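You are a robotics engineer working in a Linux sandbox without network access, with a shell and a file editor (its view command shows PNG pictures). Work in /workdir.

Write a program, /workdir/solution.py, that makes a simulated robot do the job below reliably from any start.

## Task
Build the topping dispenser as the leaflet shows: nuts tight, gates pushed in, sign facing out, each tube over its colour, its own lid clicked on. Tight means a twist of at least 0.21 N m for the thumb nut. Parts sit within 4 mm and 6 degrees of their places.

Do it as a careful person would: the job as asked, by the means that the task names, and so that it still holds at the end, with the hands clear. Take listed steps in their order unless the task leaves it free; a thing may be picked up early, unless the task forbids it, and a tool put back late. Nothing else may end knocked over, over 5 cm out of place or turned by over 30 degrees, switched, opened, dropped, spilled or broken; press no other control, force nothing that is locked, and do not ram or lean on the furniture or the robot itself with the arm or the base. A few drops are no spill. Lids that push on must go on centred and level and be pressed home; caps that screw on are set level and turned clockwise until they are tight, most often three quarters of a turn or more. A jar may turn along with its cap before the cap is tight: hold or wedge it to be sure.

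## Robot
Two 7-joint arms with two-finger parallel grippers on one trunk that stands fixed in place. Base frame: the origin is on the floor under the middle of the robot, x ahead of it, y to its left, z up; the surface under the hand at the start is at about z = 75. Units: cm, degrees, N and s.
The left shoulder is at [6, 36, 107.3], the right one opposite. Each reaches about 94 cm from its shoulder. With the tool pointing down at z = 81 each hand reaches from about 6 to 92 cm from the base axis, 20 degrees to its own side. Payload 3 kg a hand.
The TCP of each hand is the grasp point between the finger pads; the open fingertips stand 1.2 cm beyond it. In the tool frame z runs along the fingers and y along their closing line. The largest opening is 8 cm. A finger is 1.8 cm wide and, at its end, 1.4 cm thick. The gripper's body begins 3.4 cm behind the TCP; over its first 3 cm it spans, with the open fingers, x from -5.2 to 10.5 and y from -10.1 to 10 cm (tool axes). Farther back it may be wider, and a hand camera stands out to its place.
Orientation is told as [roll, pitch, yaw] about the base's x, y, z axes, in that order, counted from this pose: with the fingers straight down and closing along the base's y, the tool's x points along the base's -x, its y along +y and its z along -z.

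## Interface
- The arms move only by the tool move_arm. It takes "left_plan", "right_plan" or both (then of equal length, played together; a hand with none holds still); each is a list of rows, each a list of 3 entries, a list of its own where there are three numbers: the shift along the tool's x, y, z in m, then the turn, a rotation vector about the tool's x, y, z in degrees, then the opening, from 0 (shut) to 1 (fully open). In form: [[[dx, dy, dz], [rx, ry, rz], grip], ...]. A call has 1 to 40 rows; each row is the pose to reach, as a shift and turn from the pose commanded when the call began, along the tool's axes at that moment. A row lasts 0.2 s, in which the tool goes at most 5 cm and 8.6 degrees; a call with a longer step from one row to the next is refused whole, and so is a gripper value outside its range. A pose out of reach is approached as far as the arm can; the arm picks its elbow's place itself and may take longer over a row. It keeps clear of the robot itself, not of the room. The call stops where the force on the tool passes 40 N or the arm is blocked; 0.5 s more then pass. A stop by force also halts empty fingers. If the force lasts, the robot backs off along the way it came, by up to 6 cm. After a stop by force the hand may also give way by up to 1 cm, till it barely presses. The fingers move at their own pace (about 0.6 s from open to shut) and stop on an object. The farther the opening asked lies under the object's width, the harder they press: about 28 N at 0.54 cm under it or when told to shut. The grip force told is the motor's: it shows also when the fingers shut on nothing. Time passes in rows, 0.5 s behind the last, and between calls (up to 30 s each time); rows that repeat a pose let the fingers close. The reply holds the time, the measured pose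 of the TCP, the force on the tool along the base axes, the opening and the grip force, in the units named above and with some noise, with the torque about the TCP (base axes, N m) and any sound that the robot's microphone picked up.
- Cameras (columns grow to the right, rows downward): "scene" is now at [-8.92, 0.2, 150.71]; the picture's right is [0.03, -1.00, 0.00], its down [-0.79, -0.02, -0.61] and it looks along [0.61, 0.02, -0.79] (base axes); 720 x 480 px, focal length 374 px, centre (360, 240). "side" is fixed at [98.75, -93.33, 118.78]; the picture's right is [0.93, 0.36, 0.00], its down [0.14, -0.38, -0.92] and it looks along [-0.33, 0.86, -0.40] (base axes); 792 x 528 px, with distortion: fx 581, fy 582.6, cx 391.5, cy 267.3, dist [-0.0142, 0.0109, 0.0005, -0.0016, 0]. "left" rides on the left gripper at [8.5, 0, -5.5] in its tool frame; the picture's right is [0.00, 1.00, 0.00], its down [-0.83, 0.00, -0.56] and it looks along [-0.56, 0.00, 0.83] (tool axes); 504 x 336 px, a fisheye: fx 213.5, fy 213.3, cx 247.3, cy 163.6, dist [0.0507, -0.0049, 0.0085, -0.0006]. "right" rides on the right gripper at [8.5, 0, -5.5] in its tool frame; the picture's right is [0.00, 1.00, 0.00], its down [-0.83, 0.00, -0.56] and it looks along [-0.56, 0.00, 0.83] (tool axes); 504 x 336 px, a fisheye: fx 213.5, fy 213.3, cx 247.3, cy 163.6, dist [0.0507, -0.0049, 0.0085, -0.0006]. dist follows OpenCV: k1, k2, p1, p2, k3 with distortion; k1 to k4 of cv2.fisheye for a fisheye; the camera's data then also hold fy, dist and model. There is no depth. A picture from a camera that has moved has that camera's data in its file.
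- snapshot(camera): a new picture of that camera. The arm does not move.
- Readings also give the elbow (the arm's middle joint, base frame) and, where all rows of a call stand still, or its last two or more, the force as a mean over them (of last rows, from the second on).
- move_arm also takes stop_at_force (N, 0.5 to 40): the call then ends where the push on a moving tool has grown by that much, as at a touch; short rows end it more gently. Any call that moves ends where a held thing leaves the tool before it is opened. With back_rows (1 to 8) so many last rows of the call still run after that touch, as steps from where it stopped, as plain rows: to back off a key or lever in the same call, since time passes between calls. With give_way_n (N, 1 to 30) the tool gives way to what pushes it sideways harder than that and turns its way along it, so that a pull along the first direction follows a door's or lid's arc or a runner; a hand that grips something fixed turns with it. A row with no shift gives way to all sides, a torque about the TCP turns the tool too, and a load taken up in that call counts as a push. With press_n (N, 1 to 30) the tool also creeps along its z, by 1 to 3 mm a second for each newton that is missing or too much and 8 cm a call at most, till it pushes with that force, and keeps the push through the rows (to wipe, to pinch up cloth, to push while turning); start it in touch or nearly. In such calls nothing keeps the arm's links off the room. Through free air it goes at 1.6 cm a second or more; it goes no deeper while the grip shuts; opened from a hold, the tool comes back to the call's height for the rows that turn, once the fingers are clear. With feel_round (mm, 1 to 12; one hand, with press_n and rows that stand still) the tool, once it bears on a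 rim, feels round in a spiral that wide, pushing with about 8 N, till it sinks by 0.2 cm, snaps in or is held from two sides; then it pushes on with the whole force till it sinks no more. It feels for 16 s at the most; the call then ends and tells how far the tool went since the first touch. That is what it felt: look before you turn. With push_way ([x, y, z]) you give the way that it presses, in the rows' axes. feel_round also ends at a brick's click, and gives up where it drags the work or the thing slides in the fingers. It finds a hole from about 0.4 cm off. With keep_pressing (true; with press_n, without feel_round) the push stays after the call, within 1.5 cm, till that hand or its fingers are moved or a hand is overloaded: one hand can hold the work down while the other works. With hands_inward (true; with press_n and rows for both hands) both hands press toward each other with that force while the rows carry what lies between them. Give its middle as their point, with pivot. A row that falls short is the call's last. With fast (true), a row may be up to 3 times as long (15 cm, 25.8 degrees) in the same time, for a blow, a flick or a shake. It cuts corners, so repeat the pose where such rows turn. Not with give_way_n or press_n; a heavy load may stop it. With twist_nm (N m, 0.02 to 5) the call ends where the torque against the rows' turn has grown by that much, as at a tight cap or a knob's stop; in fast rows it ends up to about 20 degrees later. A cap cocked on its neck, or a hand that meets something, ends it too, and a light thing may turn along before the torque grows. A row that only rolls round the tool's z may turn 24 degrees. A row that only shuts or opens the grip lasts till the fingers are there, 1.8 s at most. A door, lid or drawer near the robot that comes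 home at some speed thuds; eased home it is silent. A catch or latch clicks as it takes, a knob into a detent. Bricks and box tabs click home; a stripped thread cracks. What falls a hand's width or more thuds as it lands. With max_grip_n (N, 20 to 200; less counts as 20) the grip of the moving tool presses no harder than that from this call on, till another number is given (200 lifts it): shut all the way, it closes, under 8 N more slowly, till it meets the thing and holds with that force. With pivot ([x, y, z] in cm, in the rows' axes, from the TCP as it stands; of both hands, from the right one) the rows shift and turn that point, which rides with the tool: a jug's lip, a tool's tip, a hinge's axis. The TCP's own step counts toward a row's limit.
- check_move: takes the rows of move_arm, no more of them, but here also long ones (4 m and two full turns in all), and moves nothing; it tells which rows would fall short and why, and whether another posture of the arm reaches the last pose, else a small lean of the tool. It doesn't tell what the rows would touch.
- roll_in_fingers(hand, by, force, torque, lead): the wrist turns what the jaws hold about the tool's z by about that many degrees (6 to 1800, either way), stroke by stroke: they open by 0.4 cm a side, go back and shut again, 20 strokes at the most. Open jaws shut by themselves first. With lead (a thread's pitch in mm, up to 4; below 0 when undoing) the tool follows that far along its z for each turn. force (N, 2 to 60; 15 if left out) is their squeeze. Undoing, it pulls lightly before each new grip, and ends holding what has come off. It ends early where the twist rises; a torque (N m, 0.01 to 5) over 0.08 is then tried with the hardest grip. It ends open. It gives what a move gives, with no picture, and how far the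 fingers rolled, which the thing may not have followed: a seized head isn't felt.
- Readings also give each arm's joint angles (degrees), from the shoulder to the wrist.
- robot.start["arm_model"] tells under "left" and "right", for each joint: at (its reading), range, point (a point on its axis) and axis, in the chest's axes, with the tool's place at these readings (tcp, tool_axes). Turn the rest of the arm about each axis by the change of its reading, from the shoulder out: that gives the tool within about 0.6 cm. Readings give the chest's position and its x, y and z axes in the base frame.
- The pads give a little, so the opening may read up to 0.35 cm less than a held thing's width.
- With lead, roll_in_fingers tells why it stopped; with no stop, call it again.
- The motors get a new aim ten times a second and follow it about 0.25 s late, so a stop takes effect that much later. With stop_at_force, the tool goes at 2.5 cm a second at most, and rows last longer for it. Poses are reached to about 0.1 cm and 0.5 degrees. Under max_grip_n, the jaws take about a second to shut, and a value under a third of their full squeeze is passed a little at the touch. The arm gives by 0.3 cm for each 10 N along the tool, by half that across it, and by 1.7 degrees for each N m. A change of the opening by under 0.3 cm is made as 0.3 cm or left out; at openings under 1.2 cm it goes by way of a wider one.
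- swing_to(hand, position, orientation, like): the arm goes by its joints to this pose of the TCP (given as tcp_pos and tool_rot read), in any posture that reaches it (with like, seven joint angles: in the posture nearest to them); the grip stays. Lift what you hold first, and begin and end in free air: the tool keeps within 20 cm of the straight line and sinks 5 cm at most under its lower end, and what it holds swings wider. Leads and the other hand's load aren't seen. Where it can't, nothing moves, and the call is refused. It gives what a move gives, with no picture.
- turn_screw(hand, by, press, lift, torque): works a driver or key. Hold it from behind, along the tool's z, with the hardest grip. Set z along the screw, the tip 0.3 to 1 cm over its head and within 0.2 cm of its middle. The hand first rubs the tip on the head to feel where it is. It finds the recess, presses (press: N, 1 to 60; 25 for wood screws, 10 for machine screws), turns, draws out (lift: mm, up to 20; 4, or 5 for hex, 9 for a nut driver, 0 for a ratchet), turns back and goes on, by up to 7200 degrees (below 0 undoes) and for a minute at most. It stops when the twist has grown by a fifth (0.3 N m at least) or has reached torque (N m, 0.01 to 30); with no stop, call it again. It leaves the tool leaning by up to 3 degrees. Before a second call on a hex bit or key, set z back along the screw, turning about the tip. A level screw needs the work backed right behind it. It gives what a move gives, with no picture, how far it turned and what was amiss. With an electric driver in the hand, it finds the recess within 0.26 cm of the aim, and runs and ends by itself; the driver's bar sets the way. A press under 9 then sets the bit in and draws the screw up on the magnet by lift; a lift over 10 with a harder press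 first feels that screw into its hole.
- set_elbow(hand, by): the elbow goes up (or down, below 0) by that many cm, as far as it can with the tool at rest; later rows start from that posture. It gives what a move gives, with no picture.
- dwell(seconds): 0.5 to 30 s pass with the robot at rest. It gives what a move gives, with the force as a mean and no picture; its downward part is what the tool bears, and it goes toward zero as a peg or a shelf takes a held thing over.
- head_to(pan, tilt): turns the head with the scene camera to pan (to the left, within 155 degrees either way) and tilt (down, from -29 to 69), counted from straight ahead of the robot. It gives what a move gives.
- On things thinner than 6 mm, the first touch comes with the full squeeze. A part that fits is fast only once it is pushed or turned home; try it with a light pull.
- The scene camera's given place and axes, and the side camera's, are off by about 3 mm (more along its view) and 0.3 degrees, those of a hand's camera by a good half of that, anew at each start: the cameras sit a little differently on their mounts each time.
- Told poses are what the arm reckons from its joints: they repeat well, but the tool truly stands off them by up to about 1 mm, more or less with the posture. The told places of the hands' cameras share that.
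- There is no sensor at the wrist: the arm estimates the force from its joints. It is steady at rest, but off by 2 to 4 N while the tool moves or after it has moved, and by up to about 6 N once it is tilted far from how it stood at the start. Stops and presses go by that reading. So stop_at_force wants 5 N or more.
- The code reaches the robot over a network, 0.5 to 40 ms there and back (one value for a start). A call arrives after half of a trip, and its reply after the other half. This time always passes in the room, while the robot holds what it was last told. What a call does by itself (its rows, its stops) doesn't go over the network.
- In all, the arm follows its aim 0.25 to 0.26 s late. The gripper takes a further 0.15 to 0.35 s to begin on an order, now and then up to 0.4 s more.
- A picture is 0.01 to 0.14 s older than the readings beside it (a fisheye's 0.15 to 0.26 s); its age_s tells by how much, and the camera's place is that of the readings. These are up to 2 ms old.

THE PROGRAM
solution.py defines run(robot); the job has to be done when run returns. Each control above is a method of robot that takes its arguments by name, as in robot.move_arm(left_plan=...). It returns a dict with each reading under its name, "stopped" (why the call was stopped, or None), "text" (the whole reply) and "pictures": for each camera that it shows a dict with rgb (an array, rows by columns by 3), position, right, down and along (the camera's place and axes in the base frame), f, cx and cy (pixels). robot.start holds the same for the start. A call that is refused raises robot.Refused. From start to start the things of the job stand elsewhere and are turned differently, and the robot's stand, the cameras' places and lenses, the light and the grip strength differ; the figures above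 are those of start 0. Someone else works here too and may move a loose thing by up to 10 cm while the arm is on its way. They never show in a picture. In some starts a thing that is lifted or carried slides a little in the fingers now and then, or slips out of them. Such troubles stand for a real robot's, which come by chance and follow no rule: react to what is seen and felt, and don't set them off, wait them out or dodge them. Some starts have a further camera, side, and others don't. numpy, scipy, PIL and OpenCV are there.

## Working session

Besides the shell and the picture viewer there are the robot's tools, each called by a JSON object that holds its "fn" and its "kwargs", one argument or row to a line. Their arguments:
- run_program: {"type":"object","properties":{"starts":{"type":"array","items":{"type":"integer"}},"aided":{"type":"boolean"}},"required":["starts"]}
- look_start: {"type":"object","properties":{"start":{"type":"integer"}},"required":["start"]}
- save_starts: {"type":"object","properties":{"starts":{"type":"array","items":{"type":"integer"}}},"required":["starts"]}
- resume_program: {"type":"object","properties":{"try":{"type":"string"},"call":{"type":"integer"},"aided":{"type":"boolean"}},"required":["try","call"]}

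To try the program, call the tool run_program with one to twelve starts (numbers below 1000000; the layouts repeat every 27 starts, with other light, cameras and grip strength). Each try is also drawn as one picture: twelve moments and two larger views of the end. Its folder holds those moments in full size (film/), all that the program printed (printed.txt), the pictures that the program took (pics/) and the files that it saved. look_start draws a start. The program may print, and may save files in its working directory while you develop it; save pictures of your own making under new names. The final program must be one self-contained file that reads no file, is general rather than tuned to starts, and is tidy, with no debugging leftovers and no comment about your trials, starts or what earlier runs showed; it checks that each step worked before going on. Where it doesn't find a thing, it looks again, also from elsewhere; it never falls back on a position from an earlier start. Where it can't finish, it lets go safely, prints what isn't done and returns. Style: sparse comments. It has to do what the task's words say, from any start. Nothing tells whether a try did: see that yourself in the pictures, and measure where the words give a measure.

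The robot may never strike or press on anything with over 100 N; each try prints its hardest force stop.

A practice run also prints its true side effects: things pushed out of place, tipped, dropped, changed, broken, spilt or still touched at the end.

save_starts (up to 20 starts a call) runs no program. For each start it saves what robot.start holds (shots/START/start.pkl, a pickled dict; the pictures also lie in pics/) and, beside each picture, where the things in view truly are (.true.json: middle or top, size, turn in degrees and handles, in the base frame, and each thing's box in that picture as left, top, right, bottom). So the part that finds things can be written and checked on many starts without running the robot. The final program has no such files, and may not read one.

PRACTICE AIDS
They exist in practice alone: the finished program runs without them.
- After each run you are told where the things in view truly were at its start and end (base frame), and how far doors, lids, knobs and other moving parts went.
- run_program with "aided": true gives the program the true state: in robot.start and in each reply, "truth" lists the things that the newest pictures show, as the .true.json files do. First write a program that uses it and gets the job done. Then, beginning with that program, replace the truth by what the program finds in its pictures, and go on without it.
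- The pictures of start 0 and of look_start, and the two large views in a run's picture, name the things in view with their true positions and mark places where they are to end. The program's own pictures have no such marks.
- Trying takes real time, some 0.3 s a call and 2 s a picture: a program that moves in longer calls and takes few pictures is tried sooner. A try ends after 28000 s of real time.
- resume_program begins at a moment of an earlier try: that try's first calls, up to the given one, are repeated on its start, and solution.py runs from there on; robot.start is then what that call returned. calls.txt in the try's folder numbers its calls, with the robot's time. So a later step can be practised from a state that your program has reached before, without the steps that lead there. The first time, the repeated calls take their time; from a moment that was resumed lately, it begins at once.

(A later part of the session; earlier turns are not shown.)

{"fn": "run_program", "kwargs": {
  "starts": [0,1,2,4,5,9,12,14,18,21,23,26]
}}

```text
start 0: the program ran to its end; ended at 71 s after 40 calls; force stops 0; side effects: none; picture: runs/008_start0/film.png
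truly, at the start (base frame, cm): dispenser stand middle [70.8, -0.1, 80.9], turned -179.0 degrees; crumb tray middle [82.9, -37.0, 75.8], turned -98.0 degrees; dispenser bridge middle [50.0, -1.6, 75.8], turned 90.0 degrees; topping sign middle [59.5, -32.0, 76.9], turned 109.0 degrees; topping cup middle [27.1, -27.8, 76.6], turned -10.0 degrees; valve body middle [66.1, 27.7, 77.3], turned 3.0 degrees; slide gate middle [71.6, 31.1, 76.3], turned 95.0 degrees; chocolate chip tube middle [49.9, 46.7, 79.6], turned 102.0 degrees; topping cup middle [53.8, -49.3, 76.6], turned 108.0 degrees; valve body middle [77.1, 47.5, 77.7], turned -47.0 degrees; slide gate middle [78.1, 13.4, 76.3], turned -102.0 degrees; sprinkle tube middle [66.5, 16.2, 79.6], turned -163.0 degrees; topping cup middle [83.2, -15.0, 76.6], turned -126.0 degrees; valve body middle [86.4, 25.7, 77.7], turned 61.0 degrees; slide gate middle [80.7, 34.5, 76.3], turned -59.0 degrees; pistachio tube middle [40.8, 36.6, 79.6], turned -9.0 degrees
truly, at the end (base frame, cm): dispenser stand middle [70.8, -0.1, 80.9], turned -179.0 degrees; crumb tray middle [82.9, -37.0, 75.8], turned -98.0 degrees; dispenser bridge middle [50.0, -1.6, 75.8], turned 90.0 degrees; topping sign middle [59.5, -32.0, 76.9], turned 109.0 degrees; topping cup middle [27.1, -27.8, 76.6], turned -10.0 degrees; valve body middle [66.1, 27.7, 77.3], turned 3.0 degrees; slide gate middle [71.6, 31.1, 76.3], turned 95.0 degrees; chocolate chip tube middle [49.9, 46.7, 79.6], turned 102.0 degrees; topping cup middle [53.8, -49.3, 76.6], turned 108.0 degrees; valve body middle [77.1, 47.5, 77.7], turned -47.0 degrees; slide gate middle [78.1, 13.4, 76.3], turned -102.0 degrees; sprinkle tube middle [66.5, 16.2, 79.6], turned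 -163.0 degrees; topping cup middle [83.2, -15.0, 76.6], turned -126.0 degrees; valve body middle [86.4, 25.7, 77.7], turned 61.0 degrees; slide gate middle [80.7, 34.5, 76.3], turned -59.0 degrees; pistachio tube middle [40.8, 36.6, 79.6], turned -9.0 degrees

start 1: the program ran to its end; ended at 13 s after 19 calls; force stops 0; side effects: none; picture: runs/008_start1/film.png
truly, at the start (base frame, cm): dispenser stand middle [81.1, 12.5, 80.9], turned 29.0 degrees; crumb tray middle [74.1, -22.8, 75.8], turned 87.0 degrees; dispenser bridge middle [58.1, 10.2, 75.8], turned 86.0 degrees; topping sign middle [62.5, -18.6, 76.9], turned 70.0 degrees; topping cup middle [63.2, -39.6, 76.6], turned -9.0 degrees; valve body middle [76.0, 56.1, 77.7], turned 18.0 degrees; slide gate middle [72.5, 37.4, 76.3], turned 91.0 degrees; chocolate chip tube middle [64.0, 62.2, 79.6], turned 114.0 degrees; topping cup middle [87.1, -9.5, 76.6], turned -156.0 degrees; valve body middle [50.1, 57.3, 77.7], turned -54.0 degrees; slide gate middle [83.9, 48.0, 76.3], turned 142.0 degrees; sprinkle tube middle [55.0, 31.2, 80.3], turned 90.0 degrees; topping cup middle [90.7, -18.9, 76.6], turned -106.0 degrees; valve body middle [94.5, 33.4, 77.7], turned -155.0 degrees; slide gate middle [81.0, 36.4, 76.3], turned -86.0 degrees; pistachio tube middle [55.0, 39.4, 80.3], turned 90.0 degrees
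truly, at the end (base frame, cm): dispenser stand middle [81.1, 12.5, 80.9], turned 29.0 degrees; crumb tray middle [74.1, -22.8, 75.8], turned 87.0 degrees; dispenser bridge middle [58.1, 10.2, 75.8], turned 86.0 degrees; topping sign middle [62.5, -18.6, 76.9], turned 70.0 degrees; topping cup middle [63.2, -39.6, 76.6], turned -9.0 degrees; valve body middle [76.0, 56.1, 77.7], turned 18.0 degrees; slide gate middle [72.5, 37.4, 76.3], turned 91.0 degrees; chocolate chip tube middle [64.0, 62.2, 79.6], turned 114.0 degrees; topping cup middle [87.1, -9.5, 76.6], turned -156.0 degrees; valve body middle [50.1, 57.3, 77.7], turned -54.0 degrees; slide gate middle [83.9, 48.0, 76.3], turned 142.0 degrees; sprinkle tube middle [55.0, 31.2, 80.3], turned 90.0 degrees; topping cup middle [90.7, -18.9, 76.6], turned -106.0 degrees; valve body middle [94.5, 33.4, 77.7], turned -155.0 degrees; slide gate middle [81.0, 36.4, 76.3], turned -86.0 degrees; pistachio tube middle [55.0, 39.4, 80.3], turned 90.0 degrees

start 2: the program ran to its end; ended at 14 s after 19 calls; force stops 0; side effects: none; picture: runs/008_start2/film.png
truly, at the start (base frame, cm): dispenser stand middle [69.0, -0.2, 80.9], turned 87.0 degrees; crumb tray middle [91.9, -23.6, 75.8], turned 122.0 degrees; dispenser bridge middle [57.5, 2.9, 75.8], turned 90.0 degrees; topping sign middle [74.3, -29.6, 76.9], turned 62.0 degrees; topping cup middle [58.5, -41.5, 76.6], turned -127.0 degrees; valve body middle [75.5, 23.3, 77.4], turned -170.0 degrees; slide gate middle [80.5, 26.9, 76.3], turned -102.0 degrees; chocolate chip tube middle [43.3, 51.5, 79.6], turned -75.0 degrees; topping cup middle [81.9, 6.3, 76.6], turned -176.0 degrees; valve body middle [46.3, 43.5, 77.7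], turned 92.0 degrees; slide gate middle [86.4, 50.5, 76.3], turned -169.0 degrees; sprinkle tube middle [89.8, 35.0, 79.6], turned -22.0 degrees; topping cup middle [43.3, -32.5, 76.6], turned 101.0 degrees; valve body middle [74.6, 35.5, 77.7], turned -105.0 degrees; slide gate middle [84.1, 20.2, 76.3], turned -64.0 degrees; pistachio tube middle [55.9, 54.1, 79.6], turned 82.0 degrees
truly, at the end (base frame, cm): dispenser stand middle [69.0, -0.2, 80.9], turned 87.0 degrees; crumb tray middle [91.9, -23.6, 75.8], turned 122.0 degrees; dispenser bridge middle [57.5, 2.9, 75.8], turned 90.0 degrees; topping sign middle [74.3, -29.6, 76.9], turned 62.0 degrees; topping cup middle [58.5, -41.5, 76.6], turned -127.0 degrees; valve body middle [75.5, 23.3, 77.4], turned -170.0 degrees; slide gate middle [80.5, 26.9, 76.3], turned -102.0 degrees; chocolate chip tube middle [43.3, 51.5, 79.6], turned -75.0 degrees; topping cup middle [81.9, 6.3, 76.6], turned -176.0 degrees; valve body middle [46.3, 43.5, 77.7], turned 92.0 degrees; slide gate middle [86.4, 50.5, 76.3], turned -169.0 degrees; sprinkle tube middle [89.8, 35.0, 79.6], turned -22.0 degrees; topping cup middle [43.3, -32.5, 76.6], turned 101.0 degrees; valve body middle [74.6, 35.5, 77.7], turned -105.0 degrees; slide gate middle [84.1, 20.2, 76.3], turned -64.0 degrees; pistachio tube middle [55.9, 54.1, 79.6], turned 82.0 degrees

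start 4: the program ran to its end; ended at 14 s after 19 calls; force stops 0; side effects: none; picture: runs/008_start4/film.png
truly, at the start (base frame, cm): dispenser stand middle [67.5, -17.6, 80.9], turned -97.0 degrees; crumb tray middle [53.1, 24.1, 75.8], turned 11.0 degrees; dispenser bridge middle [80.7, -17.8, 75.8], turned -92.0 degrees; topping sign middle [68.5, 9.9, 76.9], turned -94.0 degrees; topping cup middle [70.3, 26.9, 76.6], turned -10.0 degrees; valve body middle [70.3, -39.3, 78.3], turned -92.0 degrees; slide gate middle [46.3, -20.0, 76.3], turned 97.0 degrees; chocolate chip tube middle [63.4, -66.2, 79.6], turned 19.0 degrees; topping cup middle [42.8, 0.6, 76.6], turned -96.0 degrees; valve body middle [74.7, -70.0, 77.7], turned 34.0 degrees; slide gate middle [39.5, -24.4, 76.3], turned -6.0 degrees; sprinkle tube middle [78.3, -39.5, 80.3], turned -92.0 degrees; topping cup middle [76.4, 19.0, 76.6], turned 176.0 degrees; valve body middle [39.9, -40.7, 77.7], turned 21.0 degrees; slide gate middle [44.2, -32.6, 76.3], turned 4.0 degrees; pistachio tube middle [90.6, -57.5, 79.6], turned -17.0 degrees
truly, at the end (base frame, cm): dispenser stand middle [67.5, -17.6, 80.9], turned -97.0 degrees; crumb tray middle [53.1, 24.1, 75.8], turned 11.0 degrees; dispenser bridge middle [80.7, -17.8, 75.8], turned -92.0 degrees; topping sign middle [68.5, 9.9, 76.9], turned -94.0 degrees; topping cup middle [70.3, 26.9, 76.6], turned -10.0 degrees; valve body middle [70.3, -39.3, 78.3], turned -92.0 degrees; slide gate middle [46.3, -20.0, 76.3], turned 97.0 degrees; chocolate chip tube middle [63.4, -66.2, 79.6], turned 19.0 degrees; topping cup middle [42.8, 0.6, 76.6], turned -96.0 degrees; valve body middle [74.7, -70.0, 77.7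], turned 34.0 degrees; slide gate middle [39.5, -24.4, 76.3], turned -6.0 degrees; sprinkle tube middle [78.3, -39.5, 80.3], turned -92.0 degrees; topping cup middle [76.4, 19.0, 76.6], turned 176.0 degrees; valve body middle [39.9, -40.7, 77.7], turned 21.0 degrees; slide gate middle [44.2, -32.6, 76.3], turned 4.0 degrees; pistachio tube middle [90.6, -57.5, 79.6], turned -17.0 degrees

start 5: the program ran to its end; ended at 15 s after 19 calls; force stops 0; side effects: none; picture: runs/008_start5/film.png
truly, at the start (base frame, cm): dispenser stand middle [84.1, -10.3, 80.9], turned -9.0 degrees; crumb tray middle [77.3, -33.6, 75.8], turned -61.0 degrees; dispenser bridge middle [49.3, 3.8, 75.8], turned 87.0 degrees; topping sign middle [61.6, -29.2, 76.9], turned 110.0 degrees; topping cup middle [34.2, -35.7, 76.6], turned 26.0 degrees; valve body middle [70.9, 9.4, 77.7], turned -178.0 degrees; slide gate middle [63.1, 15.9, 76.3], turned -81.0 degrees; chocolate chip tube middle [72.6, 29.6, 79.6], turned 26.0 degrees; topping cup middle [55.8, -43.9, 76.6], turned 150.0 degrees; valve body middle [71.2, 41.8, 77.7], turned 8.0 degrees; slide gate middle [80.7, 32.4, 76.3], turned -6.0 degrees; sprinkle tube middle [50.0, 26.2, 80.3], turned 90.0 degrees; topping cup middle [61.9, 6.7, 76.6], turned -176.0 degrees; valve body middle [40.8, 34.5, 77.7], turned -163.0 degrees; slide gate middle [46.3, 51.6, 76.3], turned 82.0 degrees; pistachio tube middle [62.3, 55.0, 77.5], turned 167.0 degrees
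truly, at the end (base frame, cm): dispenser stand middle [84.1, -10.3, 80.9], turned -9.0 degrees; crumb tray middle [77.3, -33.6, 75.8], turned -61.0 degrees; dispenser bridge middle [49.3, 3.8, 75.8], turned 87.0 degrees; topping sign middle [61.6, -29.2, 76.9], turned 110.0 degrees; topping cup middle [34.2, -35.7, 76.6], turned 26.0 degrees; valve body middle [70.9, 9.4, 77.7], turned -178.0 degrees; slide gate middle [63.1, 15.9, 76.3], turned -81.0 degrees; chocolate chip tube middle [72.6, 29.6, 79.6], turned 26.0 degrees; topping cup middle [55.8, -43.9, 76.6], turned 150.0 degrees; valve body middle [71.2, 41.8, 77.7], turned 8.0 degrees; slide gate middle [80.7, 32.4, 76.3], turned -6.0 degrees; sprinkle tube middle [50.0, 26.2, 80.3], turned 90.0 degrees; topping cup middle [61.9, 6.7, 76.6], turned -176.0 degrees; valve body middle [40.8, 34.5, 77.7], turned -163.0 degrees; slide gate middle [46.3, 51.6, 76.3], turned 82.0 degrees; pistachio tube middle [62.3, 55.0, 77.5], turned 167.0 degrees

start 9: the program ran to its end; ended at 15 s after 19 calls; force stops 0; side effects: none; picture: runs/008_start9/film.png
truly, at the start (base frame, cm): dispenser stand middle [57.2, -19.0, 80.9], turned -90.0 degrees; crumb tray middle [45.4, 5.3, 75.8], turned 165.0 degrees; dispenser bridge middle [70.9, -24.1, 75.8], turned -93.0 degrees; topping sign middle [65.4, 6.9, 76.9], turned -89.0 degrees; topping cup middle [69.7, 22.7, 76.6], turned -87.0 degrees; valve body middle [40.7, -55.5, 77.7], turned -177.0 degrees; slide gate middle [54.7, -52.9, 76.3], turned -80.0 degrees; chocolate chip tube middle [52.3, -75.6, 79.6], turned -169.0 degrees; topping cup middle [75.7, 30.1, 76.6], turned 176.0 degrees; valve body middle [62.4, -76.7, 77.7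], turned 157.0 degrees; slide gate middle [39.4, -33.7, 76.3], turned -113.0 degrees; sprinkle tube middle [75.0, -46.2, 80.3], turned -90.0 degrees; topping cup middle [43.0, -17.5, 76.6], turned -82.0 degrees; valve body middle [52.7, -41.5, 77.7], turned 96.0 degrees; slide gate middle [47.8, -62.9, 76.3], turned 153.0 degrees; pistachio tube middle [73.5, -72.5, 79.6], turned -97.0 degrees
truly, at the end (base frame, cm): dispenser stand middle [57.2, -19.0, 80.9], turned -90.0 degrees; crumb tray middle [45.4, 5.3, 75.8], turned 165.0 degrees; dispenser bridge middle [70.9, -24.1, 75.8], turned -93.0 degrees; topping sign middle [65.4, 6.9, 76.9], turned -89.0 degrees; topping cup middle [69.7, 22.7, 76.6], turned -87.0 degrees; valve body middle [40.7, -55.5, 77.7], turned -177.0 degrees; slide gate middle [54.7, -52.9, 76.3], turned -80.0 degrees; chocolate chip tube middle [52.3, -75.6, 79.6], turned -169.0 degrees; topping cup middle [75.7, 30.1, 76.6], turned 176.0 degrees; valve body middle [62.4, -76.7, 77.7], turned 157.0 degrees; slide gate middle [39.4, -33.7, 76.3], turned -113.0 degrees; sprinkle tube middle [75.0, -46.2, 80.3], turned -90.0 degrees; topping cup middle [43.0, -17.5, 76.6], turned -82.0 degrees; valve body middle [52.7, -41.5, 77.7], turned 96.0 degrees; slide gate middle [47.8, -62.9, 76.3], turned 153.0 degrees; pistachio tube middle [73.5, -72.5, 79.6], turned -97.0 degrees

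start 12: the program ran to its end; ended at 13 s after 19 calls; force stops 0; side effects: none; picture: runs/008_start12/film.png
truly, at the start (base frame, cm): dispenser stand middle [65.2, 8.4, 80.9], turned 90.0 degrees; crumb tray middle [79.7, -28.6, 75.8], turned -117.0 degrees; dispenser bridge middle [53.2, 10.0, 75.8], turned 89.0 degrees; topping sign middle [56.0, -20.7, 76.9], turned 85.0 degrees; topping cup middle [77.3, -10.1, 76.6], turned 22.0 degrees; valve body middle [50.4, 56.3, 77.4], turned 12.0 degrees; slide gate middle [78.9, 24.0, 76.3], turned 32.0 degrees; chocolate chip tube middle [77.9, 60.4, 79.6], turned -55.0 degrees; topping cup middle [45.9, -27.7, 76.6], turned -70.0 degrees; valve body middle [31.6, 51.0, 77.7], turned -108.0 degrees; slide gate middle [79.3, 48.8, 76.3], turned -89.0 degrees; sprinkle tube middle [36.7, 41.0, 79.6], turned 115.0 degrees; topping cup middle [30.8, -17.5, 76.6], turned 22.0 degrees; valve body middle [76.5, 10.7, 77.7], turned 20.0 degrees; slide gate middle [66.4, 46.5, 76.3], turned 168.0 degrees; pistachio tube middle [50.0, 39.4, 80.3], turned 90.0 degrees
truly, at the end (base frame, cm): dispenser stand middle [65.2, 8.4, 80.9], turned 90.0 degrees; crumb tray middle [79.7, -28.6, 75.8], turned -117.0 degrees; dispenser bridge middle [53.2, 10.0, 75.8], turned 89.0 degrees; topping sign middle [56.0, -20.7, 76.9], turned 85.0 degrees; topping cup middle [77.3, -10.1, 76.6], turned 22.0 degrees; valve body middle [50.4, 56.3, 77.4], turned 12.0 degrees; slide gate middle [78.9, 24.0, 76.3], turned 32.0 degrees; chocolate chip tube middle [77.9, 60.4, 79.6], turned -55.0 degrees; topping cup middle [45.9, -27.7, 76.6], turned -70.0 degrees; valve body middle [31.6, 51.0, 77.7], turned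 -108.0 degrees; slide gate middle [79.3, 48.8, 76.3], turned -89.0 degrees; sprinkle tube middle [36.7, 41.0, 79.6], turned 115.0 degrees; topping cup middle [30.8, -17.5, 76.6], turned 22.0 degrees; valve body middle [76.5, 10.7, 77.7], turned 20.0 degrees; slide gate middle [66.4, 46.5, 76.3], turned 168.0 degrees; pistachio tube middle [50.0, 39.4, 80.3], turned 90.0 degrees

start 14: the program ran to its end; ended at 14 s after 19 calls; force stops 0; side effects: none; picture: runs/008_start14/film.png
truly, at the start (base frame, cm): dispenser stand middle [83.5, 9.8, 80.9], turned 155.0 degrees; crumb tray middle [79.4, -20.2, 75.8], turned 163.0 degrees; dispenser bridge middle [48.8, 8.5, 75.8], turned 87.0 degrees; topping sign middle [60.5, -23.7, 76.9], turned 84.0 degrees; topping cup middle [47.6, -32.5, 76.6], turned 96.0 degrees; valve body middle [76.9, 38.6, 77.7], turned 126.0 degrees; slide gate middle [71.3, 54.9, 76.3], turned 89.0 degrees; chocolate chip tube middle [50.8, 48.1, 80.3], turned 93.0 degrees; topping cup middle [51.0, -43.5, 76.6], turned 96.0 degrees; valve body middle [39.2, 51.3, 77.7], turned -84.0 degrees; slide gate middle [61.6, 57.3, 76.3], turned -124.0 degrees; sprinkle tube middle [87.0, 36.2, 79.6], turned -12.0 degrees; topping cup middle [48.0, -12.4, 76.6], turned -21.0 degrees; valve body middle [58.7, 48.5, 78.3], turned 93.0 degrees; slide gate middle [82.3, 46.2, 76.3], turned 112.0 degrees; pistachio tube middle [51.2, 39.9, 80.3], turned 93.0 degrees
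truly, at the end (base frame, cm): dispenser stand middle [83.5, 9.8, 80.9], turned 155.0 degrees; crumb tray middle [79.4, -20.2, 75.8], turned 163.0 degrees; dispenser bridge middle [48.8, 8.5, 75.8], turned 87.0 degrees; topping sign middle [60.5, -23.7, 76.9], turned 84.0 degrees; topping cup middle [47.6, -32.5, 76.6], turned 96.0 degrees; valve body middle [76.9, 38.6, 77.7], turned 126.0 degrees; slide gate middle [71.3, 54.9, 76.3], turned 89.0 degrees; chocolate chip tube middle [50.8, 48.1, 80.3], turned 93.0 degrees; topping cup middle [51.0, -43.5, 76.6], turned 96.0 degrees; valve body middle [39.2, 51.3, 77.7], turned -84.0 degrees; slide gate middle [61.6, 57.3, 76.3], turned -124.0 degrees; sprinkle tube middle [87.0, 36.2, 79.6], turned -12.0 degrees; topping cup middle [48.0, -12.4, 76.6], turned -21.0 degrees; valve body middle [58.7, 48.5, 78.3], turned 93.0 degrees; slide gate middle [82.3, 46.2, 76.3], turned 112.0 degrees; pistachio tube middle [51.2, 39.9, 80.3], turned 93.0 degrees

start 18: the program ran to its end; ended at 14 s after 19 calls; force stops 0; side effects: none; picture: runs/008_start18/film.png
truly, at the start (base frame, cm): dispenser stand middle [74.6, 4.6, 80.9], turned 37.0 degrees; crumb tray middle [77.6, -21.3, 75.8], turned -32.0 degrees; dispenser bridge middle [51.0, 10.4, 75.8], turned 95.0 degrees; topping sign middle [60.8, -25.5, 76.9], turned 100.0 degrees; topping cup middle [38.0, -36.2, 76.6], turned 131.0 degrees; valve body middle [75.2, 28.0, 77.7], turned -74.0 degrees; slide gate middle [85.5, 51.5, 76.3], turned 69.0 degrees; chocolate chip tube middle [50.0, 47.6, 80.3], turned 90.0 degrees; topping cup middle [48.4, -25.6, 76.6], turned 66.0 degrees; valve body middle [52.5, 57.4, 77.7], turned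 55.0 degrees; slide gate middle [76.6, 40.4, 76.3], turned -87.0 degrees; sprinkle tube middle [44.4, 40.6, 79.6], turned 100.0 degrees; topping cup middle [52.4, -11.5, 76.6], turned 7.0 degrees; valve body middle [58.0, 47.6, 78.3], turned 90.0 degrees; slide gate middle [76.3, 53.5, 76.3], turned -177.0 degrees; pistachio tube middle [41.4, 49.6, 79.6], turned 86.0 degrees
truly, at the end (base frame, cm): dispenser stand middle [74.6, 4.6, 80.9], turned 37.0 degrees; crumb tray middle [77.6, -21.3, 75.8], turned -32.0 degrees; dispenser bridge middle [51.0, 10.4, 75.8], turned 95.0 degrees; topping sign middle [60.8, -25.5, 76.9], turned 100.0 degrees; topping cup middle [38.0, -36.2, 76.6], turned 131.0 degrees; valve body middle [75.2, 28.0, 77.7], turned -74.0 degrees; slide gate middle [85.5, 51.5, 76.3], turned 69.0 degrees; chocolate chip tube middle [50.0, 47.6, 80.3], turned 90.0 degrees; topping cup middle [48.4, -25.6, 76.6], turned 66.0 degrees; valve body middle [52.5, 57.4, 77.7], turned 55.0 degrees; slide gate middle [76.6, 40.4, 76.3], turned -87.0 degrees; sprinkle tube middle [44.4, 40.6, 79.6], turned 100.0 degrees; topping cup middle [52.4, -11.5, 76.6], turned 7.0 degrees; valve body middle [58.0, 47.6, 78.3], turned 90.0 degrees; slide gate middle [76.3, 53.5, 76.3], turned -177.0 degrees; pistachio tube middle [41.4, 49.6, 79.6], turned 86.0 degrees

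start 21: the program ran to its end; ended at 13 s after 19 calls; force stops 0; side effects: none; picture: runs/008_start21/film.png
truly, at the start (base frame, cm): dispenser stand middle [65.2, 8.4, 80.9], turned 90.0 degrees; crumb tray middle [79.8, -25.9, 75.8], turned -83.0 degrees; dispenser bridge middle [50.3, 7.9, 75.8], turned 90.0 degrees; topping sign middle [65.4, -26.6, 76.9], turned 121.0 degrees; topping cup middle [33.6, -19.8, 76.6], turned 138.0 degrees; valve body middle [84.9, 18.1, 77.7], turned 165.0 degrees; slide gate middle [56.4, 15.1, 76.3], turned 179.0 degrees; chocolate chip tube middle [46.6, 59.5, 79.6], turned 159.0 degrees; topping cup middle [52.6, -20.8, 76.6], turned -11.0 degrees; valve body middle [65.0, 58.4, 77.7], turned 56.0 degrees; slide gate middle [90.7, 30.2, 76.3], turned 176.0 degrees; sprinkle tube middle [37.4, 40.7, 79.6], turned 162.0 degrees; topping cup middle [88.1, 5.8, 76.6], turned -8.0 degrees; valve body middle [70.0, 35.3, 77.4], turned -127.0 degrees; slide gate middle [76.6, 43.0, 76.3], turned -116.0 degrees; pistachio tube middle [37.5, 51.1, 79.6], turned 87.0 degrees
truly, at the end (base frame, cm): dispenser stand middle [65.2, 8.4, 80.9], turned 90.0 degrees; crumb tray middle [79.8, -25.9, 75.8], turned -83.0 degrees; dispenser bridge middle [50.3, 7.9, 75.8], turned 90.0 degrees; topping sign middle [65.4, -26.6, 76.9], turned 121.0 degrees; topping cup middle [33.6, -19.8, 76.6], turned 138.0 degrees; valve body middle [84.9, 18.1, 77.7], turned 165.0 degrees; slide gate middle [56.4, 15.1, 76.3], turned 179.0 degrees; chocolate chip tube middle [46.6, 59.5, 79.6], turned 159.0 degrees; topping cup middle [52.6, -20.8, 76.6], turned -11.0 degrees; valve body middle [65.0, 58.4, 77.7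], turned 56.0 degrees; slide gate middle [90.7, 30.2, 76.3], turned 176.0 degrees; sprinkle tube middle [37.4, 40.7, 79.6], turned 162.0 degrees; topping cup middle [88.1, 5.8, 76.6], turned -8.0 degrees; valve body middle [70.0, 35.3, 77.4], turned -127.0 degrees; slide gate middle [76.6, 43.0, 76.3], turned -116.0 degrees; pistachio tube middle [37.5, 51.1, 79.6], turned 87.0 degrees

start 23: the program ran to its end; ended at 14 s after 19 calls; force stops 0; side effects: none; picture: runs/008_start23/film.png
truly, at the start (base frame, cm): dispenser stand middle [62.5, -24.2, 80.9], turned -89.0 degrees; crumb tray middle [47.9, 14.5, 75.8], turned 99.0 degrees; dispenser bridge middle [75.4, -21.9, 75.8], turned -84.0 degrees; topping sign middle [68.0, 6.9, 76.9], turned -97.0 degrees; topping cup middle [47.9, -14.6, 76.6], turned -81.0 degrees; valve body middle [59.8, -46.6, 77.7], turned -38.0 degrees; slide gate middle [41.3, -39.0, 76.3], turned 91.0 degrees; chocolate chip tube middle [80.5, -67.8, 79.6], turned 41.0 degrees; topping cup middle [86.9, 2.1, 76.6], turned -171.0 degrees; valve body middle [68.1, -54.2, 78.3], turned -90.0 degrees; slide gate middle [58.0, -72.1, 76.3], turned -173.0 degrees; sprinkle tube middle [86.2, -54.1, 79.6], turned 38.0 degrees; topping cup middle [71.9, 27.7, 76.6], turned -2.0 degrees; valve body middle [69.6, -69.9, 77.7], turned -51.0 degrees; slide gate middle [55.8, -61.3, 76.3], turned 125.0 degrees; pistachio tube middle [51.2, -70.9, 79.6], turned 165.0 degrees
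truly, at the end (base frame, cm): dispenser stand middle [62.5, -24.2, 80.9], turned -89.0 degrees; crumb tray middle [47.9, 14.5, 75.8], turned 99.0 degrees; dispenser bridge middle [75.4, -21.9, 75.8], turned -84.0 degrees; topping sign middle [68.0, 6.9, 76.9], turned -97.0 degrees; topping cup middle [47.9, -14.6, 76.6], turned -81.0 degrees; valve body middle [59.8, -46.6, 77.7], turned -38.0 degrees; slide gate middle [41.3, -39.0, 76.3], turned 91.0 degrees; chocolate chip tube middle [80.5, -67.8, 79.6], turned 41.0 degrees; topping cup middle [86.9, 2.1, 76.6], turned -171.0 degrees; valve body middle [68.1, -54.2, 78.3], turned -90.0 degrees; slide gate middle [58.0, -72.1, 76.3], turned -173.0 degrees; sprinkle tube middle [86.2, -54.1, 79.6], turned 38.0 degrees; topping cup middle [71.9, 27.7, 76.6], turned -2.0 degrees; valve body middle [69.6, -69.9, 77.7], turned -51.0 degrees; slide gate middle [55.8, -61.3, 76.3], turned 125.0 degrees; pistachio tube middle [51.2, -70.9, 79.6], turned 165.0 degrees

start 26: the program ran to its end; ended at 13 s after 19 calls; force stops 0; side effects: none; picture: runs/008_start26/film.png
truly, at the start (base frame, cm): dispenser stand middle [63.6, -2.7, 80.9], turned 88.0 degrees; crumb tray middle [81.9, -43.3, 75.8], turned -74.0 degrees; dispenser bridge middle [84.3, -8.3, 75.8], turned 99.0 degrees; topping sign middle [65.8, -32.5, 76.9], turned 122.0 degrees; topping cup middle [50.1, -35.8, 76.6], turned 85.0 degrees; valve body middle [57.8, 22.5, 78.3], turned 85.0 degrees; slide gate middle [76.0, 39.1, 76.3], turned 59.0 degrees; chocolate chip tube middle [50.1, 13.1, 79.6], turned 36.0 degrees; topping cup middle [49.2, 4.5, 76.6], turned 81.0 degrees; valve body middle [76.2, 23.8,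 77.7], turned 84.0 degrees; slide gate middle [59.5, 49.2, 76.3], turned -159.0 degrees; sprinkle tube middle [31.4, 35.9, 79.6], turned -119.0 degrees; topping cup middle [50.0, -8.3, 76.6], turned 136.0 degrees; valve body middle [86.8, 38.2, 77.7], turned 97.0 degrees; slide gate middle [69.0, 29.9, 76.3], turned -30.0 degrees; pistachio tube middle [41.3, 32.7, 79.6], turned 46.0 degrees
truly, at the end (base frame, cm): dispenser stand middle [63.6, -2.7, 80.9], turned 88.0 degrees; crumb tray middle [81.9, -43.3, 75.8], turned -74.0 degrees; dispenser bridge middle [84.3, -8.3, 75.8], turned 99.0 degrees; topping sign middle [65.8, -32.5, 76.9], turned 122.0 degrees; topping cup middle [50.1, -35.8, 76.6], turned 85.0 degrees; valve body middle [57.8, 22.5, 78.3], turned 85.0 degrees; slide gate middle [76.0, 39.1, 76.3], turned 59.0 degrees; chocolate chip tube middle [50.1, 13.1, 79.6], turned 36.0 degrees; topping cup middle [49.2, 4.5, 76.6], turned 81.0 degrees; valve body middle [76.2, 23.8, 77.7], turned 84.0 degrees; slide gate middle [59.5, 49.2, 76.3], turned -159.0 degrees; sprinkle tube middle [31.4, 35.9, 79.6], turned -119.0 degrees; topping cup middle [50.0, -8.3, 76.6], turned 136.0 degrees; valve body middle [86.8, 38.2, 77.7], turned 97.0 degrees; slide gate middle [69.0, 29.9, 76.3], turned -30.0 degrees; pistachio tube middle [41.3, 32.7, 79.6], turned 46.0 degrees
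```

```bash
cd /workdir && ls -la . src dev runs && cat runs/008_start0/log.txt | head -100
```

```text
.:
total 52
drwxr-xr-x  9 agent agent  4096 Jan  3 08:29 .
drwxr-xr-x 22 root  root   4096 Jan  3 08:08 ..
drwxr-xr-x  2 agent agent  4096 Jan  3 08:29 dev
drwxr-xr-x  2 agent agent  4096 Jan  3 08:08 pics
drwxr-xr-x 19 agent agent  4096 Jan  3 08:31 runs
drwxr-xr-x 42 agent agent  4096 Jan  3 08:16 shots
-rw-r--r--  1 agent agent 12075 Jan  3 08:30 solution.py
drwxr-xr-x  2 agent agent  4096 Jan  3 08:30 src
drwxr-xr-x  3 agent agent  4096 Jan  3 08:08 start0
drwxr-xr-x  2 agent agent  4096 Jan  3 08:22 view

dev:
total 40
drwxr-xr-x 2 agent agent 4096 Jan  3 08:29 .
drwxr-xr-x 9 agent agent 4096 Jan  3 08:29 ..
-rw-r--r-- 1 agent agent 2890 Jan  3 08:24 base0.py
-rw-r--r-- 1 agent agent 2686 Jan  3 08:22 cam.py
-rw-r--r-- 1 agent agent  938 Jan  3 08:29 m1.py
-rw-r--r-- 1 agent agent 6657 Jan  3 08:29 measure.py
-rw-r--r-- 1 agent agent 1066 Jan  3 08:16 mont.py
-rw-r--r-- 1 agent agent  708 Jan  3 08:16 ortho0.py
-rw-r--r-- 1 agent agent  828 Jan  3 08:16 survey.py

runs:
total 76
drwxr-xr-x 19 agent agent 4096 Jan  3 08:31 .
drwxr-xr-x  9 agent agent 4096 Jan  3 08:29 ..
drwxr-xr-x  3 agent agent 4096 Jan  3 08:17 003_start17
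drwxr-xr-x  4 agent agent 4096 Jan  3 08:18 004_start17
drwxr-xr-x  4 agent agent 4096 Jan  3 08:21 005_start17
drwxr-xr-x  4 agent agent 4096 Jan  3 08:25 006_start5
drwxr-xr-x  4 agent agent 4096 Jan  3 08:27 007_start5
drwxr-xr-x  4 agent agent 4096 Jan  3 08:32 008_start0
drwxr-xr-x  4 agent agent 4096 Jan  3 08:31 008_start1
drwxr-xr-x  4 agent agent 4096 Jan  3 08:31 008_start12
drwxr-xr-x  4 agent agent 4096 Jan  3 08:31 008_start14
drwxr-xr-x  4 agent agent 4096 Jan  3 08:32 008_start18
drwxr-xr-x  4 agent agent 4096 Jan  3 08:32 008_start2
drwxr-xr-x  4 agent agent 4096 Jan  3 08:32 008_start21
drwxr-xr-x  4 agent agent 4096 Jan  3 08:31 008_start23
drwxr-xr-x  4 agent agent 4096 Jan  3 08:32 008_start26
drwxr-xr-x  4 agent agent 4096 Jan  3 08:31 008_start4
drwxr-xr-x  4 agent agent 4096 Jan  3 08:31 008_start5
drwxr-xr-x  4 agent agent 4096 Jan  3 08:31 008_start9

src:
total 32
drwxr-xr-x 2 agent agent 4096 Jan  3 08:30 .
drwxr-xr-x 9 agent agent 4096 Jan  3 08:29 ..
-rw-r--r-- 1 agent agent 8326 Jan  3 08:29 10_geometry.py
-rw-r--r-- 1 agent agent 6154 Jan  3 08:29 30_view.py
-rw-r--r-- 1 agent agent 2282 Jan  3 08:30 50_arm.py
left [58.6, 18.6, 108.0] [58.59, 18.61, 108.02] [0.0, 0.0, 0.0] [11.7, 0.7, 6.7, 116.3, -0.1, 63.1, 18.4] None []
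right [58.8, -30.8, 108.0] [58.87, -30.86, 108.05] [0.0, 0.0, 0.0] [4.7, -3.2, 0.8, 120.9, 0.1, 62.2, 5.5] None []
left [70.0, 38.0, 107.0] [70.05, 37.99, 106.97] [0.0, 0.0, 0.0] [0.2, 16.3, -2.2, 97.1, 0.7, 66.7, -2.2] None []
right [70.0, -12.0, 107.0] [70.01, -11.99, 107.04] [0.0, 0.0, 0.1] [14.7, 24.6, 7.3, 84.9, -3.2, 70.7, 22.3] None []
left [70.0, 12.0, 107.0] [70.0, 11.95, 106.98] [0.0, 0.0, 0.0] [16.2, 24.6, 5.5, 84.8, -2.5, 70.7, 22.0] None []
right [70.0, -38.0, 107.0] [69.97, -38.07, 107.01] [0.0, 0.0, 0.1] [-1.7, 16.1, -0.2, 97.3, 0.1, 66.6, -2.0] None []
left [60.0, 12.0, 107.0] [59.99, 11.99, 107.02] [-0.1, 15.0, 0.1] [15.5, 16.2, 7.5, 95.2, 3.8, 82.5, 22.1] None []
right [60.0, -38.0, 107.0] [59.95, -38.02, 107.07] [0.0, 15.0, 0.1] [-1.7, 7.8, -0.3, 106.3, -0.5, 80.9, -1.9] None []
left [60.0, 38.0, 107.0] [59.98, 38.02, 107.01] [0.0, 15.1, 0.0] [0.9, 7.9, -3.1, 106.3, -0.1, 81.0, -2.1] None []
right [60.0, -12.0, 107.0] [59.99, -12.01, 107.03] [0.0, 15.2, 0.1] [12.9, 16.5, 10.5, 95.0, 3.0, 82.8, 22.5] None []
left [41.0, 38.0, 107.0] [40.98, 37.99, 106.99] [-0.2, 20.0, 0.0] [0.5, -21.8, -3.0, 139.0, -1.7, 82.8, -1.6] None []
right [41.0, -12.0, 107.0] [40.99, -12.03, 107.06] [0.1, 19.9, -0.1] [15.5, -11.0, 13.7, 128.6, 12.3, 80.1, 24.7] None []
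left [41.0, 12.0, 107.0] [41.0, 11.96, 107.01] [-0.2, 20.0, 0.0] [13.9, -11.0, 15.3, 128.5, 12.6, 80.2, 24.3] None []
right [41.0, -38.0, 107.0] [41.04, -37.92, 106.96] [0.1, 20.0, -0.1] [1.8, -21.8, -4.1, 139.0, -2.0, 82.7, -1.0] None []
left [45.0, 40.0, 112.0] [45.05, 40.02, 112.06] [0.2, 0.3, -0.2] [-0.2, -29.4, -4.9, 140.3, -2.8, 69.3, -3.7] None []
right [60.0, -10.0, 108.0] [60.07, -10.15, 107.96] [0.0, 0.0, -0.3] [14.6, 8.6, 11.6, 106.4, -1.9, 65.2, 27.2] None []
right [60.0, 5.0, 108.0] [59.99, 4.91, 108.03] [0.1, -0.2, 89.9] [17.8, 24.6, 23.9, 85.5, -10.0, 72.0, -47.0] None []
right [60.0, 5.0, 108.0] [60.02, 4.92, 107.99] [0.1, 0.1, -180.0] [8.3, 27.2, 36.6, 85.2, -16.7, 73.0, -133.3] None []
right [60.0, -20.0, 108.0] [60.04, -20.02, 107.98] [-0.1, -0.2, -160.2] [-16.6, 3.0, 33.6, 114.0, -1.7, 63.7, -182.0] None []
right [60.0, -20.0, 108.0] [60.01, -19.91, 108.01] [0.2, 0.0, 100.0] [-12.6, 2.8, 29.7, 114.0, -1.6, 63.7, -82.3] None []
right [60.0, -20.0, 108.0] [60.03, -19.95, 108.0] [-0.1, -0.1, 0.0] [-9.1, 2.6, 26.0, 114.3, -1.4, 63.3, 17.5] None []
right [60.0, -20.0, 108.0] [60.01, -19.94, 108.0] [0.2, 0.1, -90.0] [-6.2, 2.4, 23.0, 114.5, -1.0, 63.1, 107.3] None []
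right [60.0, -20.0, 108.0] [60.05, -20.08, 108.02] [0.0, 0.0, -130.2] [95.0, 41.9, -94.8, 111.5, 43.0, 77.3, 117.1] None []
right [60.0, -20.0, 108.0] [59.99, -20.0, 108.01] [-0.1, 0.1, -90.0] [96.1, 32.7, -91.6, 112.4, 34.7, 72.2, 82.2] None []
right [35.0, -20.0, 108.0] [35.02, -20.01, 108.0] [0.0, -0.1, 0.1] [151.2, 61.1, -133.2, 151.1, 40.1, 82.3, -8.1] None []
right [35.0, -50.0, 108.0] [34.96, -50.0, 107.96] [0.0, -0.1, 0.0] [114.6, 51.3, -145.8, 154.1, 27.3, 73.7, -50.7] None []
right [80.0, -40.0, 100.0] [79.95, -40.06, 99.95] [0.0, 0.0, 0.0] [27.4, 49.7, -48.9, 69.6, 36.3, 75.9, -19.4] None []
right [95.0, -40.0, 100.0] [85.3, -40.13, 99.95] [0.0, 0.0, 0.0] [6.9, 69.0, -41.6, 24.7, 38.3, 92.0, -9.2] None ['right hand out of reach, approached as far as the arm can: row 2 (row 2: the arm is stretched; short by 2.1 cm and 0.0 degrees)']
right [80.0, -40.0, 100.0] [70.32, -40.1, 100.01] [0.0, 0.0, 0.0] [38.1, 28.7, -48.4, 100.8, 24.1, 61.5, -18.6] None []
right [60.0, -30.0, 100.0] [50.32, -29.96, 99.99] [40.2, 0.0, 0.0] [40.7, -11.4, -45.0, 142.6, 39.9, 55.7, -29.6] None []
right [60.0, -30.0, 100.0] [50.33, -30.03, 99.99] [-40.1, -0.2, -0.2] [30.7, -3.0, -9.4, 135.0, -40.1, 70.5, 43.3] None []
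right [60.0, -30.0, 100.0] [50.4, -30.04, 100.0] [0.4, 39.9, 0.0] [20.4, 12.9, -15.6, 111.9, 6.4, 95.7, 2.4] None []
right [60.0, -30.0, 100.0] [50.32, -30.01, 100.01] [0.2, -30.1, 0.0] [11.0, -18.7, -7.8, 161.6, -29.1, 7.7, 30.7] None []
right [60.0, -30.0, 100.0] [50.32, -30.02, 99.97] [0.0, 0.1, -0.1] [26.1, -12.2, -18.3, 143.0, -5.1, 48.8, 11.6] None []
clock: 71.2
left_tcp_pos: [45.01, 40.0, 112.03]
left_tool_rot: [0.3, 0.3, -0.2]
left_contact_force: [-0.8, 0.8, -0.8]
left_ft_torque: [0.06, -0.02, -0.15]
left_finger_gap: 8.01
left_grasp_force: 0.1
left_joint angles: [-0.2, -29.4, -4.8, 140.4, -2.8, 69.2, -3.6]
left_elbow: [-2.4, 36.68, 138.91]
right_tcp_pos: [54.97, -24.99, 105.03]
right_tool_rot: [0.0, 0.0, 9.8]
right_contact_force: [1.2, 1.1, -0.6]
right_ft_torque: [-0.15, -0.03, 0.19]
right_finger_gap: 8.01
right_grasp_force: 0.1
right_joint angles: [19.3, -6.5, -6.5, 129.3, -0.9, 57.2, 3.5]
right_elbow: [10.6, -35.4, 139.6]
chest position: [-0.0, -0.01, 107.29]
chest axes: [[1.0, 0.0001, 0.0], [-0.0001, 1.0, 0.0], [0.0, 0.0, 1.0]]
head pan, tilt: [1.6, 52.3]
```

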